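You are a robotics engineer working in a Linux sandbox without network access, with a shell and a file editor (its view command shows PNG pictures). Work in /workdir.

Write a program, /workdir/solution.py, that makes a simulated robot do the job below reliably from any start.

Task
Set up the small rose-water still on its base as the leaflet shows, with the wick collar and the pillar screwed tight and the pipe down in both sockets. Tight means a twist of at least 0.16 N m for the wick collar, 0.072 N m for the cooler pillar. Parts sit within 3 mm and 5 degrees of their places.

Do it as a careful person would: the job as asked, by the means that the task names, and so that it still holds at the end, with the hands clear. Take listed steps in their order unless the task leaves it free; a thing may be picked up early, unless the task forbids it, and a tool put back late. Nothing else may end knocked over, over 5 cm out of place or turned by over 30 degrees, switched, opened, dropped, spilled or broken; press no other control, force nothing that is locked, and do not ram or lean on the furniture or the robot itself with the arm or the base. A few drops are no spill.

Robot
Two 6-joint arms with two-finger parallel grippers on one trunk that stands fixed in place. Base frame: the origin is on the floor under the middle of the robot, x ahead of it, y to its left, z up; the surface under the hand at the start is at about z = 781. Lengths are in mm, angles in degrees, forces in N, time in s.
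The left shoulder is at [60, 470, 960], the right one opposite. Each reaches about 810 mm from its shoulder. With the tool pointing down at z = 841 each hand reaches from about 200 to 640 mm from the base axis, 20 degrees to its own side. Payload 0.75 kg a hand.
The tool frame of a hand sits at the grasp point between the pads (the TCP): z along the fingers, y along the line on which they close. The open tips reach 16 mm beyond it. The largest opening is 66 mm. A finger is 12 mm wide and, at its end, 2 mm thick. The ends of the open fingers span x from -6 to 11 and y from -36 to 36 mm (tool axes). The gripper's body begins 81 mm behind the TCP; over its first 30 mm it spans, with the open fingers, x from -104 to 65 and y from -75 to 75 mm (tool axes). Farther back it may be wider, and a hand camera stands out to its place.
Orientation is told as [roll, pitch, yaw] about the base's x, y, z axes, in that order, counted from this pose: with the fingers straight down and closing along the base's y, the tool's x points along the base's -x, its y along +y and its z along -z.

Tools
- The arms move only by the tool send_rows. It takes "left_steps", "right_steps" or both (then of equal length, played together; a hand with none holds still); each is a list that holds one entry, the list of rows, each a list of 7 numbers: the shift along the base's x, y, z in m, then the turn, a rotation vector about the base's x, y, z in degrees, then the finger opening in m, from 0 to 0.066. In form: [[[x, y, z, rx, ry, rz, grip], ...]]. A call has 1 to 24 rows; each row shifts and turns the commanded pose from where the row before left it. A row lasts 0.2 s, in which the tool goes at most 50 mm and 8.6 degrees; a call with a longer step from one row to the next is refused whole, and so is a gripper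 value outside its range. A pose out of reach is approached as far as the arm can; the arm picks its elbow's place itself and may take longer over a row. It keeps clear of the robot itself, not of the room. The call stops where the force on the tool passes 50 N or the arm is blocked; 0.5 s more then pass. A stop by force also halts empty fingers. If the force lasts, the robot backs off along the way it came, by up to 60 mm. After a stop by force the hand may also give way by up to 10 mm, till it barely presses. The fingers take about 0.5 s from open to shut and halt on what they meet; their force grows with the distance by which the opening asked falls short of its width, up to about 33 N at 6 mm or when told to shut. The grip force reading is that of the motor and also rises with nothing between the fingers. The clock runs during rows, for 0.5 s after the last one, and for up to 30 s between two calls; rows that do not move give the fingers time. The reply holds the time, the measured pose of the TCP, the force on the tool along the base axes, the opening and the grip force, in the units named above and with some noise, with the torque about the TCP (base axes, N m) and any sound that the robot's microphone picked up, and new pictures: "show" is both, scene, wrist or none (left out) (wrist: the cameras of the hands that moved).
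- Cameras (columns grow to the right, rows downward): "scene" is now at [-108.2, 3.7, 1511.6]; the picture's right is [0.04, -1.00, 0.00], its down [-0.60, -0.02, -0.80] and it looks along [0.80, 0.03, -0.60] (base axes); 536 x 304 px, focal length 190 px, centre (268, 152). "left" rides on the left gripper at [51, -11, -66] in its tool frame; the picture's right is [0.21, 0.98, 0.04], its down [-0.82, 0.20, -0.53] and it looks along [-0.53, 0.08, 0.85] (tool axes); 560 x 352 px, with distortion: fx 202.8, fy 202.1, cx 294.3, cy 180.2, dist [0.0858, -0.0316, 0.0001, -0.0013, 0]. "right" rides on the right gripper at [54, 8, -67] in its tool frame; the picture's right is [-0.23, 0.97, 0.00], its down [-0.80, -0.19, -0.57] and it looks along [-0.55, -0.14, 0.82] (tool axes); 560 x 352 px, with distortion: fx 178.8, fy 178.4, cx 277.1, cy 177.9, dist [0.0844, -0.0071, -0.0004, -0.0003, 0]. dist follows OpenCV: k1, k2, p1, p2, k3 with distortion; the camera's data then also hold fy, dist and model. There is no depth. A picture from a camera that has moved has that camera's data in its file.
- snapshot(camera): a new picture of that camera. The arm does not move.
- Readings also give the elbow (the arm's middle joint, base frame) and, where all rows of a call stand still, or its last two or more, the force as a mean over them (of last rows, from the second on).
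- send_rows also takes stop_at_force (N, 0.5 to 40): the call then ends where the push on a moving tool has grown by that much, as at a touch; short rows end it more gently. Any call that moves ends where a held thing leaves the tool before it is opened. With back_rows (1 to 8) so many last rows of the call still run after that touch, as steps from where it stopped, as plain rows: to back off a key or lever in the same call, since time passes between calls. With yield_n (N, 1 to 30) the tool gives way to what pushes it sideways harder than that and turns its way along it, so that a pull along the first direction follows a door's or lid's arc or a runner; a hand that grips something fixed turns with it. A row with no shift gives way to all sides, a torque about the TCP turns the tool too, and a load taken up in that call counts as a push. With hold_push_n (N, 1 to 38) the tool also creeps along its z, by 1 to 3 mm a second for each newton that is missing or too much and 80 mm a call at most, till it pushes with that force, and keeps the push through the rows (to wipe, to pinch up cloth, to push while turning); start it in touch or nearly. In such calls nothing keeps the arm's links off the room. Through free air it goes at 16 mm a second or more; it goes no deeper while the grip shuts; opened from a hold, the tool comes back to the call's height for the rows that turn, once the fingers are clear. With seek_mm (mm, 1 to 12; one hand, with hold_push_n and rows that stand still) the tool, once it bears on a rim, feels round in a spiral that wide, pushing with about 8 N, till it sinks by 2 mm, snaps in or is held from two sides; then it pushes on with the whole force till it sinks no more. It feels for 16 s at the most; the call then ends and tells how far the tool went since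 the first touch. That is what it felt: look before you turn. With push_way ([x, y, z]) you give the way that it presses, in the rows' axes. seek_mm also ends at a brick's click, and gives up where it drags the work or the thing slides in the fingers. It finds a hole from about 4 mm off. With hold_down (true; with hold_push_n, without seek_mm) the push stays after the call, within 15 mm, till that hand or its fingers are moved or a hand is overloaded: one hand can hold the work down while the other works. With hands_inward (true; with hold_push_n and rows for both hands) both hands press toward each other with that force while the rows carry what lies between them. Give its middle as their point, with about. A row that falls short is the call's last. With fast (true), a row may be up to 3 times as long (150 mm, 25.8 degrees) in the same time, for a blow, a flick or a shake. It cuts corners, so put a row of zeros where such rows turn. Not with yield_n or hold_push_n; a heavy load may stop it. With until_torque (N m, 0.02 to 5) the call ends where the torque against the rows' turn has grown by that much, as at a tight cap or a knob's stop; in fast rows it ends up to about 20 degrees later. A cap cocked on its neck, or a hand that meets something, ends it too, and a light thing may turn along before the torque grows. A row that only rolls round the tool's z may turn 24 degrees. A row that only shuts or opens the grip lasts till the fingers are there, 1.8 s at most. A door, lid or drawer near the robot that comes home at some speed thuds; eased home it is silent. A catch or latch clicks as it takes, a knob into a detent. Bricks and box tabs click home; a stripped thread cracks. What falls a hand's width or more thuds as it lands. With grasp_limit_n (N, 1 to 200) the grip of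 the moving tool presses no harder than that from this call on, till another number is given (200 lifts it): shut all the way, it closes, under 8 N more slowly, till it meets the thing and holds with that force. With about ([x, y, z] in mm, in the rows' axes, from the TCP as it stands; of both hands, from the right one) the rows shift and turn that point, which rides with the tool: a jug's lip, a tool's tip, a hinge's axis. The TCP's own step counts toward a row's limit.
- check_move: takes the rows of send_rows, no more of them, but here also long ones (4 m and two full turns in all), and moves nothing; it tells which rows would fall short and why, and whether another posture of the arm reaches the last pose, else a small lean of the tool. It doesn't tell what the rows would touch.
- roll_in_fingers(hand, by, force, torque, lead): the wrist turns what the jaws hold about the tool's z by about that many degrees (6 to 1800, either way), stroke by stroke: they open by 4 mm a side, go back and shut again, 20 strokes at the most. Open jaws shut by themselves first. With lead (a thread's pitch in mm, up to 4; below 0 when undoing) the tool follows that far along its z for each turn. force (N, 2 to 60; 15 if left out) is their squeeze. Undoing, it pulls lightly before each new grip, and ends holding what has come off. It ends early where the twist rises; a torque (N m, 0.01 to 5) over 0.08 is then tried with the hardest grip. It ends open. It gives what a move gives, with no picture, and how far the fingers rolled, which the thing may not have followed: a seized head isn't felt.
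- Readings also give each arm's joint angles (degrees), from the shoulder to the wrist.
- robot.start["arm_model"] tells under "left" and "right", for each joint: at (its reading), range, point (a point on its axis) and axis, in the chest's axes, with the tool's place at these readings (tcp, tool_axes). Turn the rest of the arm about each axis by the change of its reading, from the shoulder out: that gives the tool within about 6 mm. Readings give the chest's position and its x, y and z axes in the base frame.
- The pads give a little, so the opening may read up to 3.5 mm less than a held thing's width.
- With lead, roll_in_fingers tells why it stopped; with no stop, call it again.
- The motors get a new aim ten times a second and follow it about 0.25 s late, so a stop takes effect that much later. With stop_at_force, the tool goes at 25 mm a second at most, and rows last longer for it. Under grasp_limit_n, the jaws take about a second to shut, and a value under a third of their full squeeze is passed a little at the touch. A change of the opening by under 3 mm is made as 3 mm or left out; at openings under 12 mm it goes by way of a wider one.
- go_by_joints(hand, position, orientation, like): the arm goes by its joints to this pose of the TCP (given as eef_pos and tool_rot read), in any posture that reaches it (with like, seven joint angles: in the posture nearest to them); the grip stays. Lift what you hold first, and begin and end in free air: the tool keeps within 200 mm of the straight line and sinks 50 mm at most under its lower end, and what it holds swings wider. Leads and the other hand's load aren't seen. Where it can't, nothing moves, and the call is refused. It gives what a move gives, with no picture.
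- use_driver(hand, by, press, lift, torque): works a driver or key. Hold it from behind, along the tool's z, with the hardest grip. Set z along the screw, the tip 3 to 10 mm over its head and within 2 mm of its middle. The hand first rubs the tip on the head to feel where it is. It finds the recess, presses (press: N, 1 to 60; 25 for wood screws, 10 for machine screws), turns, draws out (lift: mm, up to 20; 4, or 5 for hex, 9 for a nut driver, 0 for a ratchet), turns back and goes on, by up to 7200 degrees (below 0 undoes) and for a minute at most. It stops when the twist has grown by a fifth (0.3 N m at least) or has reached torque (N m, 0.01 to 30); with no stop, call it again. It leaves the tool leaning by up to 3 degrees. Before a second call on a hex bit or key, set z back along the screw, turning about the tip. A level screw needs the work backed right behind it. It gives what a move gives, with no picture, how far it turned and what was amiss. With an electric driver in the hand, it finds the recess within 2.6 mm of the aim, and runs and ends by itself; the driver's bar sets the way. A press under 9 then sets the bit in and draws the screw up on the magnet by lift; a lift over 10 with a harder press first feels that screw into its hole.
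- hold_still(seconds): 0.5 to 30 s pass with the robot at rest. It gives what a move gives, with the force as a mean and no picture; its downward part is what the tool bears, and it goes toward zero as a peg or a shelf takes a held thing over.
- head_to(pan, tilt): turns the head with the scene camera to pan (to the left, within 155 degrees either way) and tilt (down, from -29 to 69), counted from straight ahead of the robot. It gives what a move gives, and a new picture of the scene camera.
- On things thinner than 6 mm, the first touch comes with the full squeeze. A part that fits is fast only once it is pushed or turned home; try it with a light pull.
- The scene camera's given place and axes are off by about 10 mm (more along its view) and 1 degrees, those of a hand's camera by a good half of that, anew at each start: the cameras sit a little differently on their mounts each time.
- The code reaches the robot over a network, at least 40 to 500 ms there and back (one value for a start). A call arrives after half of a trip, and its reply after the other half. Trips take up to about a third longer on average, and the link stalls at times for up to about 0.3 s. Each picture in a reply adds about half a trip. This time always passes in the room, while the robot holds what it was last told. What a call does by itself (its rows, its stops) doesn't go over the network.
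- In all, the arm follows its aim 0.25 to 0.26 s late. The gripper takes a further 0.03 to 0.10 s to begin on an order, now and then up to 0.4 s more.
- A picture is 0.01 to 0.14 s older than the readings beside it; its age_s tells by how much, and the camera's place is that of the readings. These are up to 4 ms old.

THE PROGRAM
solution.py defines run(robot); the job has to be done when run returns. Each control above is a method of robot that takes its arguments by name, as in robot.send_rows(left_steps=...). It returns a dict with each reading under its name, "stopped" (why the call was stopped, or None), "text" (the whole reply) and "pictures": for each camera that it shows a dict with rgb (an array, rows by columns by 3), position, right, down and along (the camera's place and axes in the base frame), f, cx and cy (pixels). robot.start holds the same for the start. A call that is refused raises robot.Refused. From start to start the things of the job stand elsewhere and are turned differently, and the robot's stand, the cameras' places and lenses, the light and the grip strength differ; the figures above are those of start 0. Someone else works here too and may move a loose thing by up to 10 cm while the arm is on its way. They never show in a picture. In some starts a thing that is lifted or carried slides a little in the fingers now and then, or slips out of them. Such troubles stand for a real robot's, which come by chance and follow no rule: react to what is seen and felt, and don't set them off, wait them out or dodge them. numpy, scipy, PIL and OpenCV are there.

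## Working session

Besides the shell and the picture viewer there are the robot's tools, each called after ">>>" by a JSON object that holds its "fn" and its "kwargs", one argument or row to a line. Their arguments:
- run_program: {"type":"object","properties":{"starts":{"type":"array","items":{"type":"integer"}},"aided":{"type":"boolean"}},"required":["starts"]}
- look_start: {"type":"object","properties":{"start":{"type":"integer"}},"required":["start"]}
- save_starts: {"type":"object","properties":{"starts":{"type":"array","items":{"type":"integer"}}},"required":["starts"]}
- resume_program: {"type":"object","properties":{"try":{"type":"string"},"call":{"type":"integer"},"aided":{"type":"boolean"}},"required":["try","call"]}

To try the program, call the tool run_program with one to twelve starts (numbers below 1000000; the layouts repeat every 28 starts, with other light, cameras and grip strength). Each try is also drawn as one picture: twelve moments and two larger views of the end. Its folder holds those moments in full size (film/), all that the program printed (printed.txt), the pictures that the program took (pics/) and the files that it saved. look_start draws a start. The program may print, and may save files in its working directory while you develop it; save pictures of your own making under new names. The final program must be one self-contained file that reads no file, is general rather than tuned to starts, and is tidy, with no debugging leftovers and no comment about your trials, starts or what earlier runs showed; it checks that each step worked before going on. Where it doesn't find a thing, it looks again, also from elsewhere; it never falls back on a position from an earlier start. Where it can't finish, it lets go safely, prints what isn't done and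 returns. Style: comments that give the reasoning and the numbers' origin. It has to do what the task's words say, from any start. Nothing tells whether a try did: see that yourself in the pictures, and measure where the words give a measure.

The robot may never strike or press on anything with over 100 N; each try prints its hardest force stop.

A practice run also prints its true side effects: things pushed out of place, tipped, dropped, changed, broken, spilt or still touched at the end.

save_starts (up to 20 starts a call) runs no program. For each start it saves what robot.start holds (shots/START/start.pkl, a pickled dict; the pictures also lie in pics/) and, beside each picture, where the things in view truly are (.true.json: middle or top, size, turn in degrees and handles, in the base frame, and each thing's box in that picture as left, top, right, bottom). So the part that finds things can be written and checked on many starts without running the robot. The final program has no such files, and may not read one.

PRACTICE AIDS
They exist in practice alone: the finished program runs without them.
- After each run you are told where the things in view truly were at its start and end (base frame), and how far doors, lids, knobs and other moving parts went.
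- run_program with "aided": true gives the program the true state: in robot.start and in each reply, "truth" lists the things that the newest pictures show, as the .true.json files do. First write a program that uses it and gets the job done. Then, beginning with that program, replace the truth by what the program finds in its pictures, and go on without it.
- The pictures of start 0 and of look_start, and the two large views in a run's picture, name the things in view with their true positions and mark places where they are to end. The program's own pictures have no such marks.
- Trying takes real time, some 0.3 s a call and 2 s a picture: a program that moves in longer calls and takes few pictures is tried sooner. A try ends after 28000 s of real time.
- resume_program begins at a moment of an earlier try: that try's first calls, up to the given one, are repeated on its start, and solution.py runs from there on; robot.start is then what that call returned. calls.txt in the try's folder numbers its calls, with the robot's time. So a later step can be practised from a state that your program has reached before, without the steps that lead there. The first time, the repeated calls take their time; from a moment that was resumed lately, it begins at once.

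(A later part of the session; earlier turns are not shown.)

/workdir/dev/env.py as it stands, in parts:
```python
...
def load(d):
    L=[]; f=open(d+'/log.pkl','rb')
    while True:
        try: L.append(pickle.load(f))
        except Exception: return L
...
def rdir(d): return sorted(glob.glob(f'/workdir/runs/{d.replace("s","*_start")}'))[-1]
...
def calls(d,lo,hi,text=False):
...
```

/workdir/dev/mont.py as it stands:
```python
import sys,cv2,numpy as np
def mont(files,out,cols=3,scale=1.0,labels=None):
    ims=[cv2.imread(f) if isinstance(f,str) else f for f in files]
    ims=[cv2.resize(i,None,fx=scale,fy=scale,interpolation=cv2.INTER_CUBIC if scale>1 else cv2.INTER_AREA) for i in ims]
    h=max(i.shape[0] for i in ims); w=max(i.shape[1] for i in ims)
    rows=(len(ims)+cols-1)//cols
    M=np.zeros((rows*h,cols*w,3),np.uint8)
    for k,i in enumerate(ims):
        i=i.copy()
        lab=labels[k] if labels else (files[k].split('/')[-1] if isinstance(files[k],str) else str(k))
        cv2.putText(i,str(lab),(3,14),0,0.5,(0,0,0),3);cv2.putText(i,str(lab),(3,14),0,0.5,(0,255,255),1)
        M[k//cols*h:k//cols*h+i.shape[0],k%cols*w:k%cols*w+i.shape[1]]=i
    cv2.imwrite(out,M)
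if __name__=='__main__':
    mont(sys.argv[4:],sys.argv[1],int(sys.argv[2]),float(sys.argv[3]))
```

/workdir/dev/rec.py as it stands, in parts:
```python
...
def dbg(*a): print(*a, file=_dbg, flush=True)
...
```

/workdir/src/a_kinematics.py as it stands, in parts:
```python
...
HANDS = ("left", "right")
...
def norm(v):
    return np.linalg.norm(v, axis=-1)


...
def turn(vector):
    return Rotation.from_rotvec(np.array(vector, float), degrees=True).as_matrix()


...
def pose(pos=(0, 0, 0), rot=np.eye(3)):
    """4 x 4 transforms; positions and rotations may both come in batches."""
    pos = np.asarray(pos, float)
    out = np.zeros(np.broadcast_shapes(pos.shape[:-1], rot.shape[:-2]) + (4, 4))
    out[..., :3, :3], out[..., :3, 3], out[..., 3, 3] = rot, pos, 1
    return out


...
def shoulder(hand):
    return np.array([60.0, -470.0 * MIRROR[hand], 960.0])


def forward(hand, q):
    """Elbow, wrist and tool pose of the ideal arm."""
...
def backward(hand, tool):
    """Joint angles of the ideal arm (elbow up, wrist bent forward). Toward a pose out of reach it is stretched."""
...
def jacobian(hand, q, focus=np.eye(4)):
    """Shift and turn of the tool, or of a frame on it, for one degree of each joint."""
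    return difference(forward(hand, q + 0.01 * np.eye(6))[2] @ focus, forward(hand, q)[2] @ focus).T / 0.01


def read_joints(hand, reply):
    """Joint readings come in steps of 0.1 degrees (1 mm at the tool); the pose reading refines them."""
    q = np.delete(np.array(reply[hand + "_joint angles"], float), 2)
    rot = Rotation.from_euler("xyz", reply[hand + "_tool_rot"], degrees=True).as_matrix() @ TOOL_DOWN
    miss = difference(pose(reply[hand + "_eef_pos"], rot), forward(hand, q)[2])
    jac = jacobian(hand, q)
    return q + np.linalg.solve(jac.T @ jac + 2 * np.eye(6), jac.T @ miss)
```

```bash
cd /workdir; cat src/g_room.py; cat dev/tr.py dev/summ.py dev/pics.py; python3 dev/summ.py 039 2
```

```text
# ======================================================================================
# Room for the arms
# ======================================================================================

def ball_row(first, last, count):
    return np.linspace(first, last, count)


# The hand as balls (x, y, z, radius) in its tool frame: the fingers' rail, the small camera, the large
# one with its mount, and the wrist motor; then one finger by its edges, with y counted from its pad.
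HAND_BALLS = np.vstack([ball_row((x, -62, -90, 20), (x, 62, -90, 20), 6) for x in (-20, 10)]
                       + [ball_row((52, 0, -80, 21), (35, 0, -105, 25), 2),
                          ball_row((-90, 0, -119, 37), (-50, 0, -125, 30), 2),
                          ball_row((0, 0, -125, 42), (0, 0, -200, 45), 3)])
FINGER_BALLS = np.vstack([ball_row((2.5 + 2.5 * side, 1, 15, 1), (2 + 24 * side, y, -56, 5), 11)
                          for side in (-1, 1) for y in (10, 27)])
JOINT_LIMITS = np.array([[-70, -60, 21, -162, 15, -162], [110, 66.5, 165, 162, 120, 162]])    # plans leave room to correct


def within_limits(q):
    return ((q > JOINT_LIMITS[0]) & (q < JOINT_LIMITS[1])).all(-1)


def tool_balls(gap):
    return np.vstack([HAND_BALLS] + [(FINGER_BALLS + [0, gap / 2, 0, 0]) * [1, side, 1, 1] for side in (-1, 1)])


def arm_balls(arm, q, balls):
    """Centres and radii of the forearm's balls and of these balls that ride on the tool."""
    elbow, wrist, _ = forward(arm.hand, q + arm.errors[:6])
    forearm = np.stack(np.linspace(elbow, wrist, 7), -2)
    return (np.concatenate([forearm, transform(true_tool(arm.hand, arm.errors, q), balls[:, :3])], -2),
            np.r_[np.full(7, 42.0), balls[:, 3]])


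def ball_gap(first, second):
    """The least distance between two sets of balls; either may come in batches."""
    a, b = first[0].astype(np.float32), second[0].astype(np.float32)
    gaps = -2 * a @ np.swapaxes(b, -1, -2)
    gaps += (a * a).sum(-1)[..., None] + 1
    gaps += (b * b).sum(-1)[..., None, :]
    return (np.sqrt(gaps, out=gaps) - (first[1][:, None] + second[1]).astype(np.float32)).min((-1, -2))


def load_balls(thing, tool):
    points = transform(inverse(tool), thing.at(thing.shape.skin))
    points = points[np.unique(np.rint(points / 14), axis=0, return_index=True)[1]]
    return np.c_[points, np.full(len(points), 3.0)]


PARKED = np.array([0.0, -22, 100, 0, 85, 0])
CLUTTER_SIZE = 22.0       # how far a foreign thing is taken to reach beyond the landmarks on it


class Room:
    """What an arm has to keep clear of: the table with its boards, the things, the clutter, the other arm."""

    def __init__(self, scene, arm, taken=None, other_at=None):
        self.arm, self.table, self.slabs = arm, scene.table, scene.slabs()
        self.carried = [thing for thing in scene.others(None) if thing.goes_with(arm)]
        skins = [thing.at(thing.shape.skin) for thing in scene.others(None)
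                 if thing not in self.carried and not thing.goes_with(taken)]
        self.trees = [(cKDTree(np.vstack(skins), balanced_tree=False, compact_nodes=False), 0.0),
                      (cKDTree(scene.clutter), CLUTTER_SIZE)]
        self.other = arm_balls(arm.other, arm.other.q if other_at is None else other_at, tool_balls(arm.other.gap))

    def distance(self, points, enough):
        return np.min([points[..., 2] - self.table] + [slab.distance(points) for slab in self.slabs]
                      + [tree.query(points, distance_upper_bound=enough + size)[0] - size for tree, size in self.trees], 0)

    def clearance(self, q, balls, enough=25.0):
        centres, radii = arm_balls(self.arm, q, balls)
        gaps = [(self.distance(centres[..., group, :], radii[group].max() + enough) - radii[group]).min(-1)
                for group in (radii <= 10, radii > 10)]
        return np.minimum(np.min(gaps + [ball_gap((centres, radii), self.other)], 0), enough)

    def route(self, goal):
        """Stations of a free way to a posture: straight if possible, else drawn back or lifted at either end."""
        arm = self.arm
        balls = np.vstack([tool_balls(max(arm.gap, arm.opening))] + [load_balls(thing, arm.tool) for thing in self.carried])
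        ends = np.array([arm.wanted, goal])
        tools = true_tool(arm.hand, arm.errors, ends)
        # The margin is small at the ends, so that a hand can leave a tight spot. It grows to 25 mm on the way,
        # where the arm is fast and strays most.
        least = np.clip(self.clearance(ends, balls) - 1, [-np.inf, 0], 4)

        def retreats(q, tool):
            ways = np.array([UP, unit((shoulder(arm.hand) - tool[:3, 3]) * [1, 1, 0]), -tool[:3, 2]])
            shifts = [(50, 0, 0), (10, 0, 70), (40, 60, 0), (110, 20, 0), (40, 0, 130), (80, 140, 0), (170, 70, 0),
                      (250, 100, 0)] @ ways
            return [q, *filter(within_limits, arm.joints_for(moved(tool, shifts))), np.r_[q[0], PARKED[1:]]]

        def spare(a, b):
            """0 if the margin is kept all the way; -1 if too little of it is left."""
            way = np.linspace(a, b, int(np.abs((b - a) * [1, 1, 1, .4, .4, .3]).max() / 0.4) + 2)
            away = [norm(difference(true_tool(arm.hand, arm.errors, way), tool) * [1, 1, 1, 2, 2, 2]) for tool in tools]
            margin = np.minimum((least[:, None] + 0.2 * np.array(away)).min(0), 25)
            some = (margin < 18) | (np.arange(len(way)) % 4 == 0)
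            gaps = self.clearance(way[some], balls) - margin[some]
            return (gaps / (1 + 0.55 * np.maximum(margin[some], 0))).min(initial=0)

        outs, ins = ([(q, spare(end, q)) for q in retreats(end, tool)] for end, tool in zip(ends, tools))
        ways = sorted(((np.array([arm.wanted, a, b, goal]), min(x, y)) for a, x in outs for b, y in ins),
                      key=lambda way: np.abs(np.diff(way[0], axis=0)).max(1).sum())
        best, most = None, -1.0
        for way, room in ways:
            if room > most and (room := min(room, spare(way[1], way[2]))) > most:
                best, most = way[1:], room + 0.05
        if most < 0: dbg("   route", round(most - 0.05, 2), least.round(1))  # dbg
        if best is None:
            raise Failure(f"the {arm.hand} arm has no free way")
        return best
TN={'base':'still base','burner':'spirit burner','collar':'wick collar','ring':'stove ring','pot':'still pot','basket':'petal basket','head':'onion head','pillar':'cooler pillar','bottle':'receiver bottle','funnel':'drip funnel','drum':'cooler drum','pipe':'swan neck pipe'}
TN2={**TN,'lamp':'spirit burner'}
def tthing(n,T):
    t=T[TN[n]]; s=T['still base']['size'][0]/318; Rz=about(2,t['yaw'])
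    if t['tilt']>20: Rz=Rz@about(0,t['tilt'])
    return Thing(n,pose(np.array(t['centre'])-s*Rz@SHAPES[n].middle,Rz),s)
def true_off(n,T):
    p=SEATS[n].parent if n=='collar' else 'base'
    if TN[n] not in T or TN[p] not in T: return n+' ?'
    t,b=T[TN[n]],T[TN[p]]; s=T['still base']['size'][0]/318
    if n=='collar':
        return f"{n} dist-seat {norm(np.subtract(t['centre'],b['centre']))-s*(26.3+12.75-17.5):.1f} yaw {wrap(t['yaw']-b['yaw']):.0f} tilt {t['tilt']:.0f}/{b['tilt']:.0f}"
    at=np.zeros(3); k=n
    while k!='base': at+=SEATS[k].place; k=SEATS[k].parent
    B=tthing('base',T); B.frame=moved(B.frame,2*UP); d=(np.array(t['centre'])-B.at(at+SHAPES[n].middle))@B.frame[:3,:3]
    return f"{n} {d.round(1)} yaw {wrap(t['yaw']-b['yaw']):.0f} tilt {t['tilt']:.0f} base {b['centre'][0]:.0f},{b['centre'][1]:.0f},{b['yaw']:.0f}"
def pack(job):
    rig,sc=job.rig,job.scene; nm=lambda c: c and (c.name if isinstance(c,Thing) else c.hand)
    S=dict(t=rig.reply['time_s'],p={h:rig.reply[h+'_eef_pos'] for h in HANDS},start=os.getcwd().split('start')[-1],truth=rig.robot.truth,reply={k:v for k,v in rig.reply.items() if k!='pictures'},
      scene={k:v for k,v in sc.__dict__.items() if k not in('things','lost','boards')},things={n:(t.frame,t.scale,nm(t.carrier)) for n,t in sc.things.items()},lost=[t.name for t in sc.lost],boards=[(b.frame,b.half) for b in sc.boards],
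      job={k:v for k,v in job.__dict__.items() if k not in('rig','scene','arms')},rng=RANDOM.bit_generator.state)
    for h,a in rig.arms.items(): S[h]={k:(nm(v) if k=='load' else v) for k,v in a.__dict__.items() if k not in('rig','view')}
    return S
def unpack(job,S):
    rig,sc=job.rig,job.scene; sc.__dict__.update(S['scene']); job.__dict__.update(S['job']); sc.things={n:Thing(n,*v[:2]) for n,v in S['things'].items()}
    sc.lost={sc.things[n] for n in S['lost']}; sc.boards=[Slab(*b) for b in S['boards']]; RANDOM.bit_generator.state=S['rng']
    for h,a in rig.arms.items(): a.__dict__.update(S[h]); a.load=sc.things.get(a.load)
    for n,t in sc.things.items(): t.ride_on({**sc.things,**rig.arms}.get(S['things'][n][2]))
"""anomalies of a run: python3 summ.py 033"""
import sys,glob,re,numpy as np
num=lambda l:[float(x) for x in re.findall(r'-?\d+\.?\d*',l)]
for d in sorted(glob.glob(f'/workdir/runs/{sys.argv[1]}_start*'),key=lambda d:int(d.split('start')[-1])):
    if len(sys.argv)>2 and d.split('start')[-1] not in sys.argv[2:]: continue
    L=[re.sub(r' +',' ',l.strip()) for l in open(d+'/dbg.txt')]; out=[]; step=''; low=0; strokes=[]; shown=None
    def add(x):
        global shown
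        if shown!=step: out.append(f'\n  [{step}]'); shown=step
        out.append(x)
    for i,l in enumerate(L):
        w=l.split(); v=num(l)
        if w[0]=='==':
            if low>1: add(f'{low} descents;')
            if strokes: add('strokes '+' '.join(f'{a[0]:.0f}:{a[2]:.2f}' for a in strokes[-3:])+f' sq{strokes[-1][3]:.0f} n{len(strokes)};')
            step=' '.join(w[1:-4])+'@'+w[-3]; low=0; strokes=[]; t=w[-1]
        elif w[0]=='FAIL' or w[0]=='SOUND': add(l[:130]+';')
        elif w[0]=='check' and ((v[0]<.42 and v[1]>60) or np.linalg.norm(v[2:5])>5 or np.linalg.norm(v[5:])>6): add(l+';')
        elif w[0]=='inhand' and (v[0]<.38 or np.linalg.norm(v[2:5])>5 or np.linalg.norm(v[5:])>6): add(l+';')
        elif w[0]=='approach' and np.linalg.norm(v[:3])>2: add(l+';')
        elif w[0]=='verify' and (v[0]<.4 or v[2]>2.5 or v[4]>4 or (v[3]>2.5 and w[1] not in('collar','pillar'))): add(l+';')
        elif w[0]=='review' and (v[0]<.4 and v[1]>150 or np.linalg.norm(v[2:5])>6): add(l+';')
        elif w[0]=='down' and not L[i-1].startswith('down'): low+=1
        elif w[0]=='stroke': strokes.append(v)
        elif w[0]=='FINAL' and (not v or (abs(v[0])>1.5 if w[1]=='collar' else np.linalg.norm(v[:3])>2.6 or v[4]>3)): add(l.split(' base')[0]+';')
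    print(d.split('/')[-1],step,t,' '.join(out))
from env import *
ims=[];lab=[]
for a in sys.argv[2:]:
    r0,k=a.split(':'); r=sorted(glob.glob(f'/workdir/runs/{r0.replace("s","*_start")}'))[-1]; L=load(r)
    for p in k.split(','):
        if p[0]=='f':
            i=cv2.imread(glob.glob(f'{r}/film/{int(p[1:]):02d}_*.png')[0]); ims.append(cv2.resize(i,None,fx=352/i.shape[0],fy=352/i.shape[0])); lab.append(r0+':'+p)
        else:
            lo,hi=map(int,(p.split('-')*2)[:2])
            for i in range(lo,min(hi+1,len(L))):
                for n,pc in L[i][2].get('pictures',{}).items():
                    im=np.asarray(pc['rgb'],np.uint8)[...,::-1]; ims.append(np.ascontiguousarray(im if n=='scene' else im[::-1,::-1])); lab.append(f'{r0}:{i}{n[0]}')
if sys.argv[1]=='c': mont([i[130:330,170:390] for i in ims],'/workdir/dev/m1.png',min(4,len(ims)),1.8,lab)
else: mont(ims,'/workdir/dev/m1.png',min(3,len(ims)),float(sys.argv[1]),lab)
039_start2 end@396 676.1 
  [seat burner@75] approach [ 0.7 1.6 1. 0. -0.3 0.3] [4.7, 0.3, 6.1]; 
  [seat collar@110] check burner 0.35 345 [-0.1 0.8 0.2 0.8 -0.1 0.2]; 
  [tighten collar@177] strokes 1110:0.46 1130:0.76 1150:0.40 sq26 n48; 
  [seat pot@368] FAIL pot stopped in row 5 (right hand): the arm was blocked; the commanded pose is now the measured one 380; 
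  [recover pot@380] FAIL pot stopped in row 3 (right hand): the force on the tool passed its limit at 50 N (the readings are from after the stop); the; 
  [recover pot@383] FAIL pot stopped in row 3 (right hand): the force on the tool passed its limit at 50 N (the readings are from after the stop); the; 
  [recover pot@386] FAIL pot stopped in row 3 (right hand): the force on the tool passed its limit at 50 N (the readings are from after the stop); the; 
  [recover pot@389] FAIL pot stopped in row 7 (right hand): the arm was blocked; the commanded pose is now the measured one 391; 
  [recover pot@391] FAIL pot stopped in row 5 (right hand): the force on the tool passed its limit at 50 N (the readings are from after the stop); the; 
  [end@396] FINAL pot [375.3 15.8 14.7] yaw -44 tilt 31; FINAL basket [ 419.4 -120.7 -95.4] yaw -157 tilt 0; FINAL head [ 458.3 29.4 -131.2] yaw 78 tilt 0; FINAL pillar [-364.5 2.6 -15.5] yaw -18 tilt 0; FINAL bottle [-345.4 -85.9 8.6] yaw -9 tilt 0; FINAL funnel [ 156.1 -201.6 -77.3] yaw 95 tilt 63; FINAL drum [-490.9 -2.3 -111.6] yaw 4 tilt 0; FINAL pipe [-359.6 124.4 -187.1] yaw 4 tilt 0;
```

```bash
cd /workdir; grep -n -A25 "seat pot" runs/039_start2/dbg.txt | cut -c1-170 | head -40; cat dev/env.py | head -90; cd dev; python3 pics.py 0.9 039s2:368-384,f10,f11
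```

```text
280:== seat pot call 368 t 635.5
281-pot 6.4 [('right', 55, 65)]
282-   check pot 0.74 685 [ 1.   0.8  1.5  0.1 -0.  -0. ]
283-   check pot 0.66 725 [-0.4 -0.2  0.1  0.2  0.  -0. ]
284-   approach [ 0.4 -0.8  0.5 -0.2  0.1  0.4] [-15.8, -5.2, 2.4]
285-   grip 55.9 55.2 33.2
286-   inhand pot 0.68 445 [-0.4 -0.6  0.4  0.1 -0.3 -0.4]
287-   vantage [-14.  -7.   0.] 0.0 0.0
288-FAIL pot stopped in row 5 (right hand): the arm was blocked; the commanded pose is now the measured one 380
289-== recover pot call 380 t 652.7
290-   inhand pot 0.66 452 [-0.6 -0.5  0.4  0.1 -0.7 -0.3]
291-FAIL pot stopped in row 3 (right hand): the force on the tool passed its limit at 50 N (the readings are from after the stop); the commanded pose is now the measured 
292-== recover pot call 383 t 657.0
293-   inhand pot 0.59 455 [ 0.3 -0.5  0.1  0.3 -0.1 -0.1]
294-FAIL pot stopped in row 3 (right hand): the force on the tool passed its limit at 50 N (the readings are from after the stop); the commanded pose is now the measured 
295-== recover pot call 386 t 661.5
296-   inhand pot 0.62 459 [-0.4  0.1  0.5  0.1 -0.   0.2]
297-FAIL pot stopped in row 3 (right hand): the force on the tool passed its limit at 50 N (the readings are from after the stop); the commanded pose is now the measured 
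298-== recover pot call 389 t 665.8
299-   inhand pot 0.59 455 [-0.8  0.9  0.6 -0.1 -0.5  0.6]
300-FAIL pot stopped in row 7 (right hand): the arm was blocked; the commanded pose is now the measured one 391
301-== recover pot call 391 t 668.6
302-   inhand pot 0.64 433 [ 2.8 -1.1  0.2  2.   0.9  0.5]
303-FAIL pot stopped in row 5 (right hand): the force on the tool passed its limit at 50 N (the readings are from after the stop); the commanded pose is now the measured 
304-   inhand pot 0.61 447 [-1.2  0.7 -1.6 -0.3  0.4  0.3]
305-== end  call 396 t 676.1
import sys,glob,pickle,time,json,os
sys.path.insert(0,'/workdir/dev')
for _f in sorted(glob.glob('/workdir/src/*.py')): exec(compile(open(_f).read(),_f,'exec'))
from mont import mont
np.set_printoptions(linewidth=200,suppress=True,precision=2)
def load(d):
    L=[]; f=open(d+'/log.pkl','rb')
    while True:
        try: L.append(pickle.load(f))
        except Exception: return L
def truths(L):
    T={}
    for _,_,r in L:
        for t in r.get('truth') or []: T[t['name']]=t
    return T
def dbg(*a): print(*a)
def mkview(n,r,errs,state=None):
    if state is not None: r=dict(state,pictures=r['pictures'])
    v=View(n,r)
    if n in HANDS: v.tool,v.frame=v.placed(errs[n])
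    return v
def plane(v,o,ex,ey,xr,yr,z=4,grid=10):
    X,Y=np.meshgrid(np.arange(xr[0],xr[1],1/z),np.arange(yr[1],yr[0],-1/z))
    im=cv2.remap(v.rgb[...,::-1],v.pixels(o+X[...,None]*ex+Y[...,None]*ey).astype(np.float32),None,cv2.INTER_CUBIC)
    if grid:
        for x in range(int(np.ceil(xr[0]/grid))*grid,int(xr[1]),grid):
            for y in range(int(np.ceil(yr[0]/grid))*grid,int(yr[1]),grid):
                c=(int((x-xr[0])*z),int((yr[1]-y)*z)); cv2.drawMarker(im,c,(255,255,0) if x and y else (0,0,255),0,9 if x%50==0 and y%50==0 else 3)
    return im
exec(open('/workdir/dev/tr.py').read())
def overlay(v,ts,half,z,others=(),c=None):
    ts=ts if isinstance(ts,list) else [ts]
    c=ts[0].middle if c is None else c; d=unit(c-v.eye); ex=unit(np.cross(d,UP)); ey=np.cross(ex,d); im=plane(v,c,ex,ey,(-half,half),(-half,half),z,0)
    for k,t in enumerate(ts):
        p=t.at(visible_outline(t,v,[o for o in [*ts,*others] if o is not t])[0])-v.eye; p=p[p@d>1]; p=p*(norm(c-v.eye)/(p@d))[:,None]
        for x,y in zip(p@ex,p@ey): cv2.circle(im,(int((x+half)*z*4),int((half-y)*z*4)),3,[(255,255,0),(0,255,0),(255,0,255)][k%3],-1,cv2.LINE_AA,2)
    return im
def survey_of(d):
    """calibrated survey views of a run (cached), with its truth"""
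    d=sorted(glob.glob(f'/workdir/runs/{d.replace("s","*_start")}'))[-1]; L=load(d); T=truths(L[:13]); views=[]
    for name,a,r in L[1:13]: views+=[View(n,r) for n in r['pictures']]
    if not os.path.exists(d+'/cal2.pkl'):
        r=calibrate(views); pickle.dump((*r,[v.frame for v in views]),open(d+'/cal2.pkl','wb'))
    errs,marks,cnt,fr=pickle.load(open(d+'/cal2.pkl','rb'))
    for v,f in zip(views,fr):
        v.frame=f
        if v.name in HANDS: v.tool=v.placed(errs[v.name])[0]
    return [v for v in views if v.name in HANDS],errs,T,marks,cnt
def rdir(d): return sorted(glob.glob(f'/workdir/runs/{d.replace("s","*_start")}'))[-1]
def state(d,n=None):
    d=rdir(d); f=sorted(glob.glob(d+'/st_*.pkl'))[-1] if n is None else f'{d}/st_{n:04d}.pkl'; S=pickle.load(open(f,'rb'))
    class Rb: start=S['reply']; truth=S['truth']
    job=Job(Rb); unpack(job,S); return job
def calls(d,lo,hi,text=False):
    L=load(rdir(d))
    for i in range(lo,hi+1):
        n,a,r=L[i]
        if n=='send_rows':
            for h in HANDS:
                if h+'_steps' in a:
                    s=np.array(a[h+'_steps'][0]); print(i,h[0],len(s),(s[:,:3].sum(0)*1000).round(),s[:,3:6].sum(0).round(),round(s[-1,6]*1e3),'gap',r[h+'_finger_gap'],r['time_s'],np.round(r[h+'_eef_pos']),np.delete(r[h+'_joint angles'],2).round(),'F',np.round(r[h+'_contact_force']),r['stopped'] or '')
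        else: print(i,n,r.get('stopped') or '')
        if text: print('   ',[l for l in r['text'].split('\n') if not l.startswith(('left','right','time','chest','head'))])
    return L
def views_of(d,lo,hi,job,L=None):
    L=L or load(rdir(d)); errs={a.hand:a.errors for a in job.arms}; st={}; out=[]
    for i,(n,a,r) in enumerate(L[:hi+1]):
        st={**st,**r}
        if i>=lo: out+=[mkview(k,r,errs,st) for k in r.get('pictures',{}) if k in HANDS]
    return out
```

View /workdir/dev/m1.png

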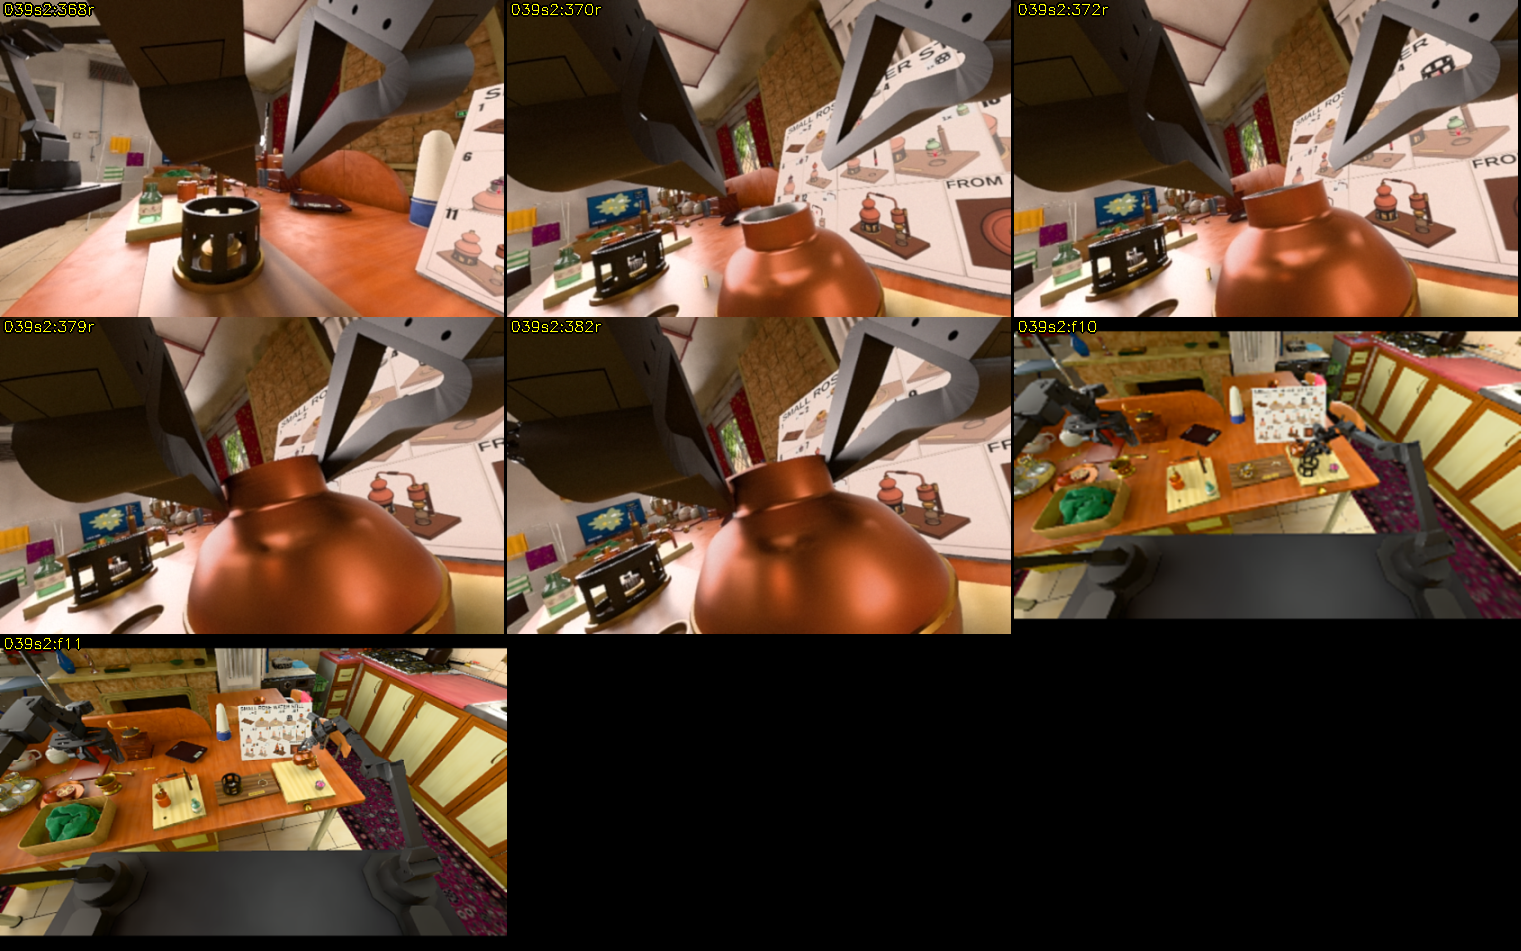

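```bash
cd /workdir/dev; cat ../src/a_kinematics.py | sed -n 60,157p; python3 -c "
from env import *
L=calls('039s2',376,392)
print(L[380][2]['text'])
print(np.array(L[380][1]['right_steps'][0])*[1e3,1e3,1e3,1,1,1,1e3])
"
```

```text
def turn(vector):
    return Rotation.from_rotvec(np.array(vector, float), degrees=True).as_matrix()


def turn_vector(rot):
    return Rotation.from_matrix(np.array(rot)).as_rotvec(degrees=True)


def pose(pos=(0, 0, 0), rot=np.eye(3)):
    """4 x 4 transforms; positions and rotations may both come in batches."""
    pos = np.asarray(pos, float)
    out = np.zeros(np.broadcast_shapes(pos.shape[:-1], rot.shape[:-2]) + (4, 4))
    out[..., :3, :3], out[..., :3, 3], out[..., 3, 3] = rot, pos, 1
    return out


def inverse(frame):
    return np.linalg.inv(frame)


def moved(frame, shift):
    return pose(shift) @ frame


def transform(frame, points):
    return points @ np.swapaxes(frame[..., :3, :3], -1, -2) + frame[..., None, :3, 3]


def shoulder(hand):
    return np.array([60.0, -470.0 * MIRROR[hand], 960.0])


def forward(hand, q):
    """Elbow, wrist and tool pose of the ideal arm."""
    q, m = np.asarray(q, float), MIRROR[hand]
    rot = about(2, m * q[..., 0]) @ about(1, q[..., 1])
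    elbow = shoulder(hand) + rot @ UPPER_ARM
    rot = rot @ about(1, q[..., 2])
    wrist = elbow + FOREARM * rot[..., 2]
    rot = rot @ about(2, m * q[..., 3]) @ about(1, q[..., 4]) @ about(2, m * q[..., 5])
    return elbow, wrist, pose(wrist + WRIST_TO_TCP * rot[..., 2], rot)


def backward(hand, tool):
    """Joint angles of the ideal arm (elbow up, wrist bent forward). Toward a pose out of reach it is stretched."""
    m, upper = MIRROR[hand], norm(UPPER_ARM)
    w = tool[..., :3, 3] - WRIST_TO_TCP * tool[..., :3, 2] - shoulder(hand)
    cosine = (norm(w) ** 2 - upper ** 2 - FOREARM ** 2) / (2 * upper * FOREARM)
    bend = np.arccos(np.clip(cosine, -1, 1))
    dog_leg = np.arctan2(UPPER_ARM[0], UPPER_ARM[2])
    q1 = heading(w)
    q2 = np.degrees(np.arctan2(norm(w[..., :2]), w[..., 2]) - dog_leg
                    - np.arctan2(FOREARM * np.sin(bend), upper + FOREARM * np.cos(bend)))
    q3 = np.degrees(bend + dog_leg)
    rest = np.swapaxes(about(2, q1) @ about(1, q2 + q3), -1, -2) @ tool[..., :3, :3]
    q4 = heading(rest[..., 2])
    q5 = np.degrees(np.arccos(np.clip(rest[..., 2, 2], -1, 1)))
    q6 = np.degrees(np.arctan2(rest[..., 2, 1], -rest[..., 2, 0]))
    return np.stack([m * q1, q2, q3, m * q4, q5, m * q6], -1)


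# What separates an arm's readings from the truth, with the spread to be expected of each term:
# joint zeros (6), the camera on its bracket (shift 3, turn 3), the arm on the trunk (3 and 3).
ERROR_SPREAD = np.array([1, .5, .5, 3, 3, 3, 5, 5, 5, .4, .4, .4, 2.5, 2.5, 2.5, .3, .3, .3])


def mounting(hand, errors):
    return pose(shoulder(hand) + errors[12:15], turn(errors[15:18])) @ pose(-shoulder(hand))


def true_tool(hand, errors, q):
    return mounting(hand, errors) @ forward(hand, q + errors[:6])[2]


def joints_for(hand, errors, tool):
    return backward(hand, inverse(mounting(hand, errors)) @ tool) - errors[:6]


def difference(a, b):
    """Shift and turn (base axes) that lead from pose b to pose a."""
    return np.concatenate([a[..., :3, 3] - b[..., :3, 3],
                           turn_vector(a[..., :3, :3] @ np.swapaxes(b[..., :3, :3], -1, -2))], -1)


def jacobian(hand, q, focus=np.eye(4)):
    """Shift and turn of the tool, or of a frame on it, for one degree of each joint."""
    return difference(forward(hand, q + 0.01 * np.eye(6))[2] @ focus, forward(hand, q)[2] @ focus).T / 0.01


def read_joints(hand, reply):
    """Joint readings come in steps of 0.1 degrees (1 mm at the tool); the pose reading refines them."""
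    q = np.delete(np.array(reply[hand + "_joint angles"], float), 2)
    rot = Rotation.from_euler("xyz", reply[hand + "_tool_rot"], degrees=True).as_matrix() @ TOOL_DOWN
    miss = difference(pose(reply[hand + "_eef_pos"], rot), forward(hand, q)[2])
    jac = jacobian(hand, q)
    return q + np.linalg.solve(jac.T @ jac + 2 * np.eye(6), jac.T @ miss)
376 r 1 [ 1.  2. -1.] [ 0. -0. -0.] 66 gap 65.6 646.7 [ 652. -155.  863.] [ 16.  57.  53.  65.  53. -97.] F [-16.  -5.   2.] 
377 r 2 [0. 0. 0.] [0. 0. 0.] 0 gap 55.9 648.0 [ 651. -154.  864.] [ 16.  57.  53.  65.  53. -97.] F [-16.  -5.   4.] 
378 r 9 [ 3.  1. 71.] [ 0. -2. -0.] 0 gap 55.9 650.5 [ 648. -156.  864.] [ 16.  57.  52.  61.  55. -92.] F [ 17.   5. -18.] 
379 snapshot 
380 r 17 [-159.  264.   74.] [ 3. -3. -5.] 0 gap 55.9 652.7 [ 648. -153.  872.] [ 16.  57.  48.  56.  57. -83.] F [-9. -2. -2.] stopped in row 5 (right hand): the arm was blocked; the commanded pose is now the measured one
381 r 9 [ 5.  2. 80.] [ 1. -4. -0.] 0 gap 55.9 655.2 [ 651. -154.  883.] [ 16.  58.  45.  52.  59. -77.] F [ 19.   6. -17.] 
382 snapshot 
383 r 7 [-10. -78.  45.] [-1.  3. -6.] 0 gap 55.9 657.0 [ 648. -161.  877.] [ 16.  57.  46.  52.  60. -77.] F [-18.  -5.  -3.] stopped in row 3 (right hand): the force on the tool passed its limit at 50 N (the readings are from after the stop); the commanded pose is now the measured one
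384 r 9 [ 5. -0. 80.] [ 1. -4. -1.] 0 gap 55.9 659.5 [ 654. -160.  896.] [ 16.  58.  41.  49.  62. -72.] F [ 37.  10. -16.] 
385 snapshot 
386 r 7 [-11. -70.  53.] [-1.  1. -5.] 0 gap 55.9 661.5 [ 651. -168.  888.] [ 16.  58.  42.  48.  63. -71.] F [-18.  -5.  -4.] stopped in row 3 (right hand): the force on the tool passed its limit at 50 N (the readings are from after the stop); the commanded pose is now the measured one
387 r 9 [ 5. -1. 80.] [ 1. -4. -1.] 0 gap 55.9 664.0 [ 658. -166.  917.] [ 16.  59.  34.  46.  67. -65.] F [ 14.   4. -14.] 
388 snapshot 
389 r 6 [ -2. -64.  44.] [-0.  1. -5.] 0 gap 55.9 665.8 [ 655. -177.  900.] [ 15.  58.  38.  46.  66. -66.] F [-16.  -4.  -5.] stopped in row 3 (right hand): the force on the tool passed its limit at 50 N (the readings are from after the stop); the commanded pose is now the measured one
390 snapshot 
391 r 24 [-184.   88.   79.] [-49.  -6. -60.] 0 gap 55.9 668.6 [ 654. -180.  931.] [ 15.  59.  29.  42.  74. -58.] F [ 1.  0. -2.] stopped in row 7 (right hand): the arm was blocked; the commanded pose is now the measured one
392 snapshot 
time_s: 652.7
left_eef_pos: [353.5, 472.8, 1131.4]
left_tool_rot: [-0.2, -17.4, 0.0]
left_contact_force: [2.2, -0.4, 3.5]
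left_ft_torque: [0.0, 0.31, 0.01]
left_finger_gap: 62.3
left_grip_force: 0.1
left_joint angles: [-0.8, -22.5, 0.0, 100.5, 0.4, 84.6, -0.9]
left_elbow: [0.1, 469.1, 1260.1]
right_eef_pos: [648.4, -152.8, 871.7]
right_tool_rot: [2.4, -53.0, 73.1]
right_contact_force: [-9.4, -2.1, -2.2]
right_ft_torque: [0.11, -0.19, -0.2]
right_finger_gap: 55.9
right_grip_force: 33.1
right_joint angles: [16.4, 57.2, 0.0, 48.3, 55.7, 56.6, -82.9]
right_elbow: [333.0, -388.8, 1071.9]
right joints allow a turn about the tool's z of: [250.0, -90.0]
chest position: [0.0, -0.2, 959.9]
chest axes: [[1.0, 0.0, -0.0001], [0.0, 1.0, 0.0001], [0.0001, -0.0001, 1.0]]
head pan, tilt: [0.1, 48.0]
stops so far: 1
stopped in row 5 (right hand): the arm was blocked; the commanded pose is now the measured one
[[  0.51  -1.53   8.1   -0.06   0.09  -0.17   0.  ]
 [  0.14  -0.5   17.49  -0.07  -0.02  -0.26   0.  ]
 [ -1.25   1.76  22.94  -0.24   0.03  -0.55   0.  ]
 [ -7.94  24.92  -1.8   -0.73   0.42  -0.65   0.  ]
 [ -9.02  24.56  -1.18  -0.57   0.25  -0.63   0.  ]
 [-10.07  24.14  -0.55  -0.41   0.09  -0.59   0.  ]
 [-10.94  23.73   0.62  -0.2   -0.11  -0.54   0.  ]
 [-11.85  23.27   1.64   0.01  -0.27  -0.49   0.  ]
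 [-12.83  22.68   2.25   0.2   -0.36  -0.42   0.  ]
 [-13.78  22.05   2.84   0.39  -0.43  -0.34   0.  ]
 [-14.7   21.37   3.39   0.57  -0.48  -0.26   0.  ]
 [-15.57  20.63   3.91   0.75  -0.51  -0.16   0.  ]
 [-16.41  19.86   4.38   0.91  -0.52  -0.07   0.  ]
 [-17.22  19.05   4.82   1.06  -0.52   0.03   0.  ]
 [-11.9   12.23   3.43   0.79  -0.34   0.08   0.  ]
 [ -6.08   5.98   1.78   0.42  -0.16   0.06   0.  ]
 [  0.     0.     0.     0.     0.     0.     0.  ]]
```

```bash
cd /workdir/dev; cat > j2.py <<'EOF'
from env import *
def track(d,h,lo,hi,show=True):
    L=load(rdir(d)); cmd=None; out=[]
    for i,(n,a,r) in enumerate(L[:hi+1]):
        if h+'_eef_pos' not in r: continue
        q=read_joints(h,r)
        if n=='go_by_joints' and a['hand']==h: cmd=forward(h,np.delete(a['like'],2))[2]
        if n=='send_rows' and h+'_steps' in a and cmd is not None:
            for s in a[h+'_steps'][0]: cmd=pose(cmd[:3,3]+np.array(s[:3])*1000,turn(s[3:6])@cmd[:3,:3])
            if r['stopped']: cmd=forward(h,q)[2]
        elif n=='send_rows': continue
        if i>=lo and cmd is not None:
            J=jacobian(h,q); tau=(J[:3].T@np.array(r[h+'_contact_force'])/1000*57.3+J[3:].T@np.array(r[h+'_ft_torque']))
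            e,w,t=forward(h,q); s=shoulder(h)
            out.append((i,q,q-backward(h,cmd),tau,norm((w-s)[:2]),norm((t[:3,3]-s)[:2])))
            if show: print(i,q.round(1),'err',(q-backward(h,cmd))[:5].round(1),'tau',tau[:5].round(1),round(out[-1][4]),round(out[-1][5]),(r['stopped'] or '')[:20])
    return out
if __name__=='__main__': track(sys.argv[1],sys.argv[2],int(sys.argv[3]),int(sys.argv[4]))
EOF
python3 j2.py 039s2 right 369 396; grep -h -B1 -A7 "^pot " ../runs/03[49]_start*/dbg.txt | grep -E "^pot|== " | head -30
```

```text
369 [ 12.2  48.3  62.6  64.6  55.5 -99.2] err [-0.   0.6 -0.2 -0.6  0.2] tau [ 0.1 -2.2 -1.7  0.5 -0.4] 544 642 
371 [ 13.9  52.5  58.3  64.9  54.5 -98.3] err [-0.3  0.7  0.2 -0.5  0.7] tau [ 2.  -0.7  2.  -0.5  2.6] 555 656 
373 [ 14.7  54.3  56.4  64.9  53.8 -97.8] err [-0.3  0.6  0.1 -0.9  0.7] tau [ 2.2 -1.1  2.  -0.4  2.9] 559 662 
374 [ 15.3  56.   54.3  64.8  53.5 -97.1] err [-0.2  0.9 -0.5 -1.   0.9] tau [ 2.5 -0.8  2.3 -0.4  3.1] 563 667 
375 [ 15.5  56.5  54.2  64.9  53.1 -97.1] err [-0.2  0.7  0.1 -0.8  0.5] tau [ 2.4 -0.7  2.2 -0.5  3. ] 564 668 
376 [ 15.5  57.1  53.3  64.9  53.1 -97. ] err [-0.3  0.8 -0.1 -0.8  0.7] tau [ 2.   0.1  2.6 -0.6  2.9] 565 670 
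377 [ 15.7  57.1  53.1  64.8  53.1 -96.8] err [-0.2  0.9 -0.3 -0.9  0.7] tau [ 2.1 -1.1  2.  -0.3  2.8] 566 671 
378 [ 15.7  57.1  51.8  61.3  54.8 -92.1] err [-0.2  6.5  0.7 -0.2  0.2] tau [-2.5  9.4  2.4 -1.4 -3.4] 568 667 
380 [ 16.4  57.2  48.4  55.7  56.6 -82.9] err [ 0.  0.  0.  0. -0.] tau [ 1.5  2.1  2.5 -0.5  1.5] 573 668 stopped in row 5 (ri
381 [ 16.4  57.6  44.6  52.5  59.1 -77.1] err [-0.2  6.3 -0.7 -0.2 -0. ] tau [-2.9  9.4  2.3 -1.6 -3.4] 578 671 
383 [ 15.9  57.4  45.8  52.1  59.8 -77. ] err [-0.  0. -0. -0.  0.] tau [ 2.7  3.4  4.8 -0.8  3.7] 577 665 stopped in row 3 (ri
384 [ 16.1  57.9  40.6  48.9  62.6 -71.7] err [ 0.2  6.  -1.4 -0.5 -0.2] tau [-5.7  7.7 -0.9 -1.4 -6.5] 582 670 
386 [ 15.5  57.7  42.   48.5  63.1 -71.2] err [ 0.  0.  0.  0. -0.] tau [ 2.6  3.8  4.9 -0.8  3.8] 581 664 stopped in row 3 (ri
387 [ 15.6  58.7  34.2  45.5  67.1 -64.9] err [ 0.2  5.9 -2.7 -0.6  0.4] tau [-2.2  8.5  2.9 -1.8 -2.4] 587 671 
389 [ 14.9  58.1  38.   45.6  66.5 -65.9] err [ 0. -0.  0. -0.  0.] tau [ 2.5  4.1  4.6 -0.8  3.5] 584 663 stopped in row 3 (ri
391 [ 14.8  59.2  29.   42.   73.6 -58.2] err [ 0.  0. -0.  0.  0.] tau [ 0.   1.2  0.6 -0.3  0.1] 588 661 stopped in row 7 (ri
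393 [ 18.6  58.8  33.4  34.2  73.6 -49.1] err [ 0. -0.  0. -0.  0.] tau [ 1.6  4.9  5.  -0.9  3.6] 587 647 stopped in row 5 (ri
394 [ 18.5  61.6  17.5  32.8  82.  -41.4] err [ 0.   2.  -4.8  0.1  1.5] tau [ 1.6  3.7  3.2 -0.2  2.6] 587 655 
396 [ 11.2  61.7  19.4  32.1  84.4 -40.4] err [-0.  0. -0.  0.  0.] tau [-0.9  1.5  0.4 -0.4 -0.7] 589 643 stopped in row 7 (ri
== seat pot call 309 t 527.6
pot 0.5 [('left', 54, 30)]
== seat pot call 307 t 574.4
pot 2.0 [('left', 56, 40)]
== seat pot call 248 t 422.8
pot 0.4 [('right', 55, 25)]
== seat pot call 247 t 435.2
pot 0.9 [('left', 54, 30)]
== seat pot call 380 t 630.4
pot 0.2 [('left', 57, 15)]
== recover pot call 390 t 646.2
== seat pot call 438 t 722.3
pot 0.2 [('left', 57, 15)]
== seat pot call 335 t 584.1
pot 2.0 [('left', 56, 40)]
== seat pot call 368 t 635.5
pot 6.4 [('right', 55, 65)]
```

```bash
cd /workdir/dev; cat > j2b.py <<'EOF'
from j2 import *
R=[]
for d in ['034s4','034s9','034s1','034s18','039s13','039s18','039s2']:
    L=load(rdir(d))
    marks=[(int(l.split()[-3]),l.split()[2]) for l in open(rdir(d)+'/dbg.txt') if l.startswith('==')]
    import j2; j2.load=lambda _:L
    for h in HANDS:
        o=track(d,h,14,5000,False)
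        for a,b in zip(o,o[1:]):
            if b[2][1]>1.2 and b[1][1]<a[1][1]-0.3:
                nm=[m for c,m in marks if c<b[0]][-1]; r=L[b[0]][2]
                R.append((nm if r[h+'_grip_force']>15 else '-',b[4],b[5],b[2][1],b[3][1],b[1][1],b[1][2],d,b[0]))
    del L
pickle.dump(R,open('j2.pkl','wb'))
for nm in sorted({r[0] for r in R}):
    A=np.array([r[1:7] for r in R if r[0]==nm]); print(nm)
    for lo in range(300,620,30):
        s=(A[:,0]>=lo)&(A[:,0]<lo+30)
        if s.sum(): print('  ',lo,s.sum(),np.median(A[s],0).round(1),'max',A[s,2:4].max(0).round(1))
EOF
python3 j2b.py
```

```text
-
   300 44 [315.7 350.4   1.7   0.3  -8.2  97.3] max [3.1 2.4]
   330 51 [353.4 404.1   1.8  -0.1  -0.5  99.6] max [3.4 1.9]
   360 25 [364.9 411.2   1.9   0.1   2.2  98.9] max [2.6 2.6]
   390 7 [408.5 505.7   2.1   0.2  11.4  86.2] max [2.4 1.3]
   420 20 [442.1 530.7   2.3   1.9  18.1  72.9] max [2.8 3.6]
   450 45 [469.7 547.4   2.3   0.4  23.6  63.4] max [3.  3.5]
   480 99 [491.9 505.    2.5   0.1  28.3  60.7] max [3.3 4.5]
   510 32 [526.  610.2   2.7   0.9  38.6  60. ] max [3.2 3.6]
   540 40 [551.7 627.6   3.    0.9  46.7  55.1] max [4.6 3.8]
   570 17 [579.9 730.9   3.3   1.4  57.5  42.5] max [5.5 4.1]
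base
   510 1 [522.3 598.3   2.8   0.4  43.7  71.3] max [2.8 0.4]
   540 2 [549.4 626.2   3.    0.5  52.2  61. ] max [3.2 0.6]
basket
   360 3 [371.8 445.7   2.4   3.1  12.4 110.4] max [2.5 3.4]
   390 1 [392.3 463.8   2.7   3.6  17.1 107.4] max [2.7 3.6]
   420 1 [447.5 420.5   2.6   2.   27.7  94. ] max [2.6 2. ]
   450 1 [451.9 420.6   2.6   2.3  28.1  92.6] max [2.6 2.3]
   480 3 [486.8 572.    2.5  -0.9  26.4  62.3] max [2.5 3.2]
   510 5 [519.6 607.3   3.1  -0.5  34.8  53.3] max [3.2 0.3]
bottle
   330 1 [337.4 388.6   1.8   2.8   7.1 119.4] max [1.8 2.8]
   360 1 [363.6 416.    1.8   2.7  11.8 113.8] max [1.8 2.7]
   390 1 [410.4 443.2   2.1   3.2  21.8 103.9] max [2.1 3.2]
   420 2 [425.3 377.8   2.    1.6  30.2 101. ] max [2.6 2.2]
   450 3 [459.6 455.8   2.2   2.8  30.7  88. ] max [2.3 2.9]
   480 1 [498.6 543.7   2.8   0.7  36.7  78.4] max [2.8 0.7]
   510 3 [533.  589.    3.2   4.4  43.   65.3] max [3.2 5. ]
   540 2 [547.9 618.9   2.9   2.6  47.1  59.2] max [3.2 4.4]
burner
   300 1 [312.9 330.6   1.6   2.1   2.7 124.4] max [1.6 2.1]
   330 1 [351.  393.5   2.1   3.   10.7 117.2] max [2.1 3. ]
   360 1 [365.1 403.5   2.3   3.   13.9 114.5] max [2.3 3. ]
   420 2 [440.2 481.1   2.5   3.3  26.3  95.8] max [2.6 3.8]
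   450 2 [457.1 496.2   2.6   1.2  27.7  90.1] max [2.7 2.9]
   480 4 [490.9 570.7   3.2   3.7  34.8  78.5] max [3.2 4.8]
   510 1 [516.8 548.4   2.9   3.4  46.   74.1] max [2.9 3.4]
   540 4 [559.8 622.7   3.1  -0.8  50.4  54.1] max [3.3 0.2]
collar
   300 2 [317.6 311.    1.7   0.1  -1.6 118.9] max [1.7 0.2]
   330 3 [349.5 338.5   2.    2.2  11.3 118. ] max [2.1 2.5]
   360 1 [381.8 485.    1.2   2.5   4.6  79.2] max [1.2 2.5]
   390 2 [398.1 430.8   2.2   2.4  12.9  97.9] max [2.4 2.7]
   420 23 [445.8 547.1   2.4  -0.2  17.7  67. ] max [2.6 2.7]
   450 17 [453.4 541.5   2.7   0.   19.   69.9] max [3.1 2.2]
   480 9 [501.3 572.1   2.8   2.6  34.1  74.7] max [3.2 4.6]
   510 5 [526.7 583.3   3.    3.1  37.4  62.4] max [3.2 4.4]
   540 4 [555.  652.8   3.2   4.3  50.1  55.2] max [3.6 5.1]
   570 2 [579.  667.4   3.3   4.2  57.5  43.2] max [3.7 4.6]
drum
   300 1 [320.3 343.2   1.6   0.7  -7.   90. ] max [1.6 0.7]
   330 1 [359.4 458.1   2.2   4.2  11.  114.7] max [2.2 4.2]
   390 2 [397.8 439.4   2.2   2.2  11.3  96.6] max [2.2 3.4]
   420 4 [434.3 540.5   2.6   3.9  24.2  96.9] max [3.5 5.5]
   450 2 [468.2 509.7   2.4   3.6  23.8  74.9] max [2.5 4. ]
   480 7 [495.9 500.5   2.9   0.   28.7  56.8] max [3.8 4.1]
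   510 4 [520.  671.5   3.6   0.7  37.8  54.9] max [3.9 2.1]
   540 4 [548.5 681.2   4.2   1.2  43.5  44.6] max [5.  3.3]
   570 1 [571.2 585.3   3.5   3.8  53.6  47.5] max [3.5 3.8]
funnel
   300 1 [311.6 345.3   1.5   2.3   4.6 125.9] max [1.5 2.3]
   420 1 [435.4 457.7   2.1   3.   27.1  97.9] max [2.1 3. ]
   540 2 [554.8 692.6   2.5   2.8  47.9  53.4] max [2.6 4.5]
head
   390 1 [411.5 500.9   2.9   3.9  17.5 100.7] max [2.9 3.9]
   450 2 [465.  547.    3.2   5.3  26.7  85.8] max [3.2 6.3]
   480 6 [502.5 608.5   3.3   0.9  30.3  59.2] max [3.4 1.1]
   510 5 [518.7 670.6   3.4   1.4  34.5  53.4] max [3.7 3.5]
   540 2 [560.8 521.6   3.5   3.3  50.2  52.7] max [3.5 3.4]
pillar
   360 2 [373.5 461.5   1.8   2.8  10.1 108.9] max [1.9 2.8]
   420 2 [431.2 434.7   2.2   2.3  27.4  96.6] max [2.5 3.2]
   450 3 [452.8 557.2   2.7   1.2  24.1  89.5] max [4.4 3.9]
   480 3 [505.6 506.9   2.7   0.1  32.7  69.5] max [2.7 0.2]
   540 9 [554.4 557.8   2.8  -0.6  45.3  49.8] max [3.5 4.4]
   570 45 [578.7 741.3   4.7   0.6  58.   44.6] max [5.5 4.7]
pipe
   450 5 [459.5 588.2   2.4   3.6  25.6  70.4] max [2.9 4.7]
   480 12 [491.1 611.1   2.3   0.5  28.2  60.9] max [3.1 4.2]
   510 4 [519.4 652.1   3.    1.2  35.4  52.5] max [3.6 3.5]
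   540 6 [555.2 726.7   3.3   2.2  45.6  38.6] max [3.6 4.3]
   570 1 [573.8 559.8   3.    3.5  54.8  46.4] max [3.  3.5]
pot
   330 1 [358.6 433.5   2.9   3.6   7.5 112.2] max [2.9 3.6]
   420 3 [442.5 446.9   2.9   3.8  24.1  93.6] max [2.9 4.5]
   450 1 [464.3 515.8   3.1   4.8  23.9  82.2] max [3.1 4.8]
   510 5 [535.9 615.1   3.6   0.4  39.3  53.3] max [4. 1.]
   540 2 [545.4 643.8   4.1   1.1  42.3  49.5] max [4.1 2. ]
ring
   300 3 [318.3 372.7   2.2   2.8   3.2 123.5] max [2.4 3.1]
   330 1 [345.6 344.5   2.5   3.3   4.2 114.1] max [2.5 3.3]
   450 1 [479.3 533.3   3.2   4.1  29.1  81.2] max [3.2 4.1]
   540 1 [567.9 578.5   4.    4.9  52.8  49.6] max [4.  4.9]
```

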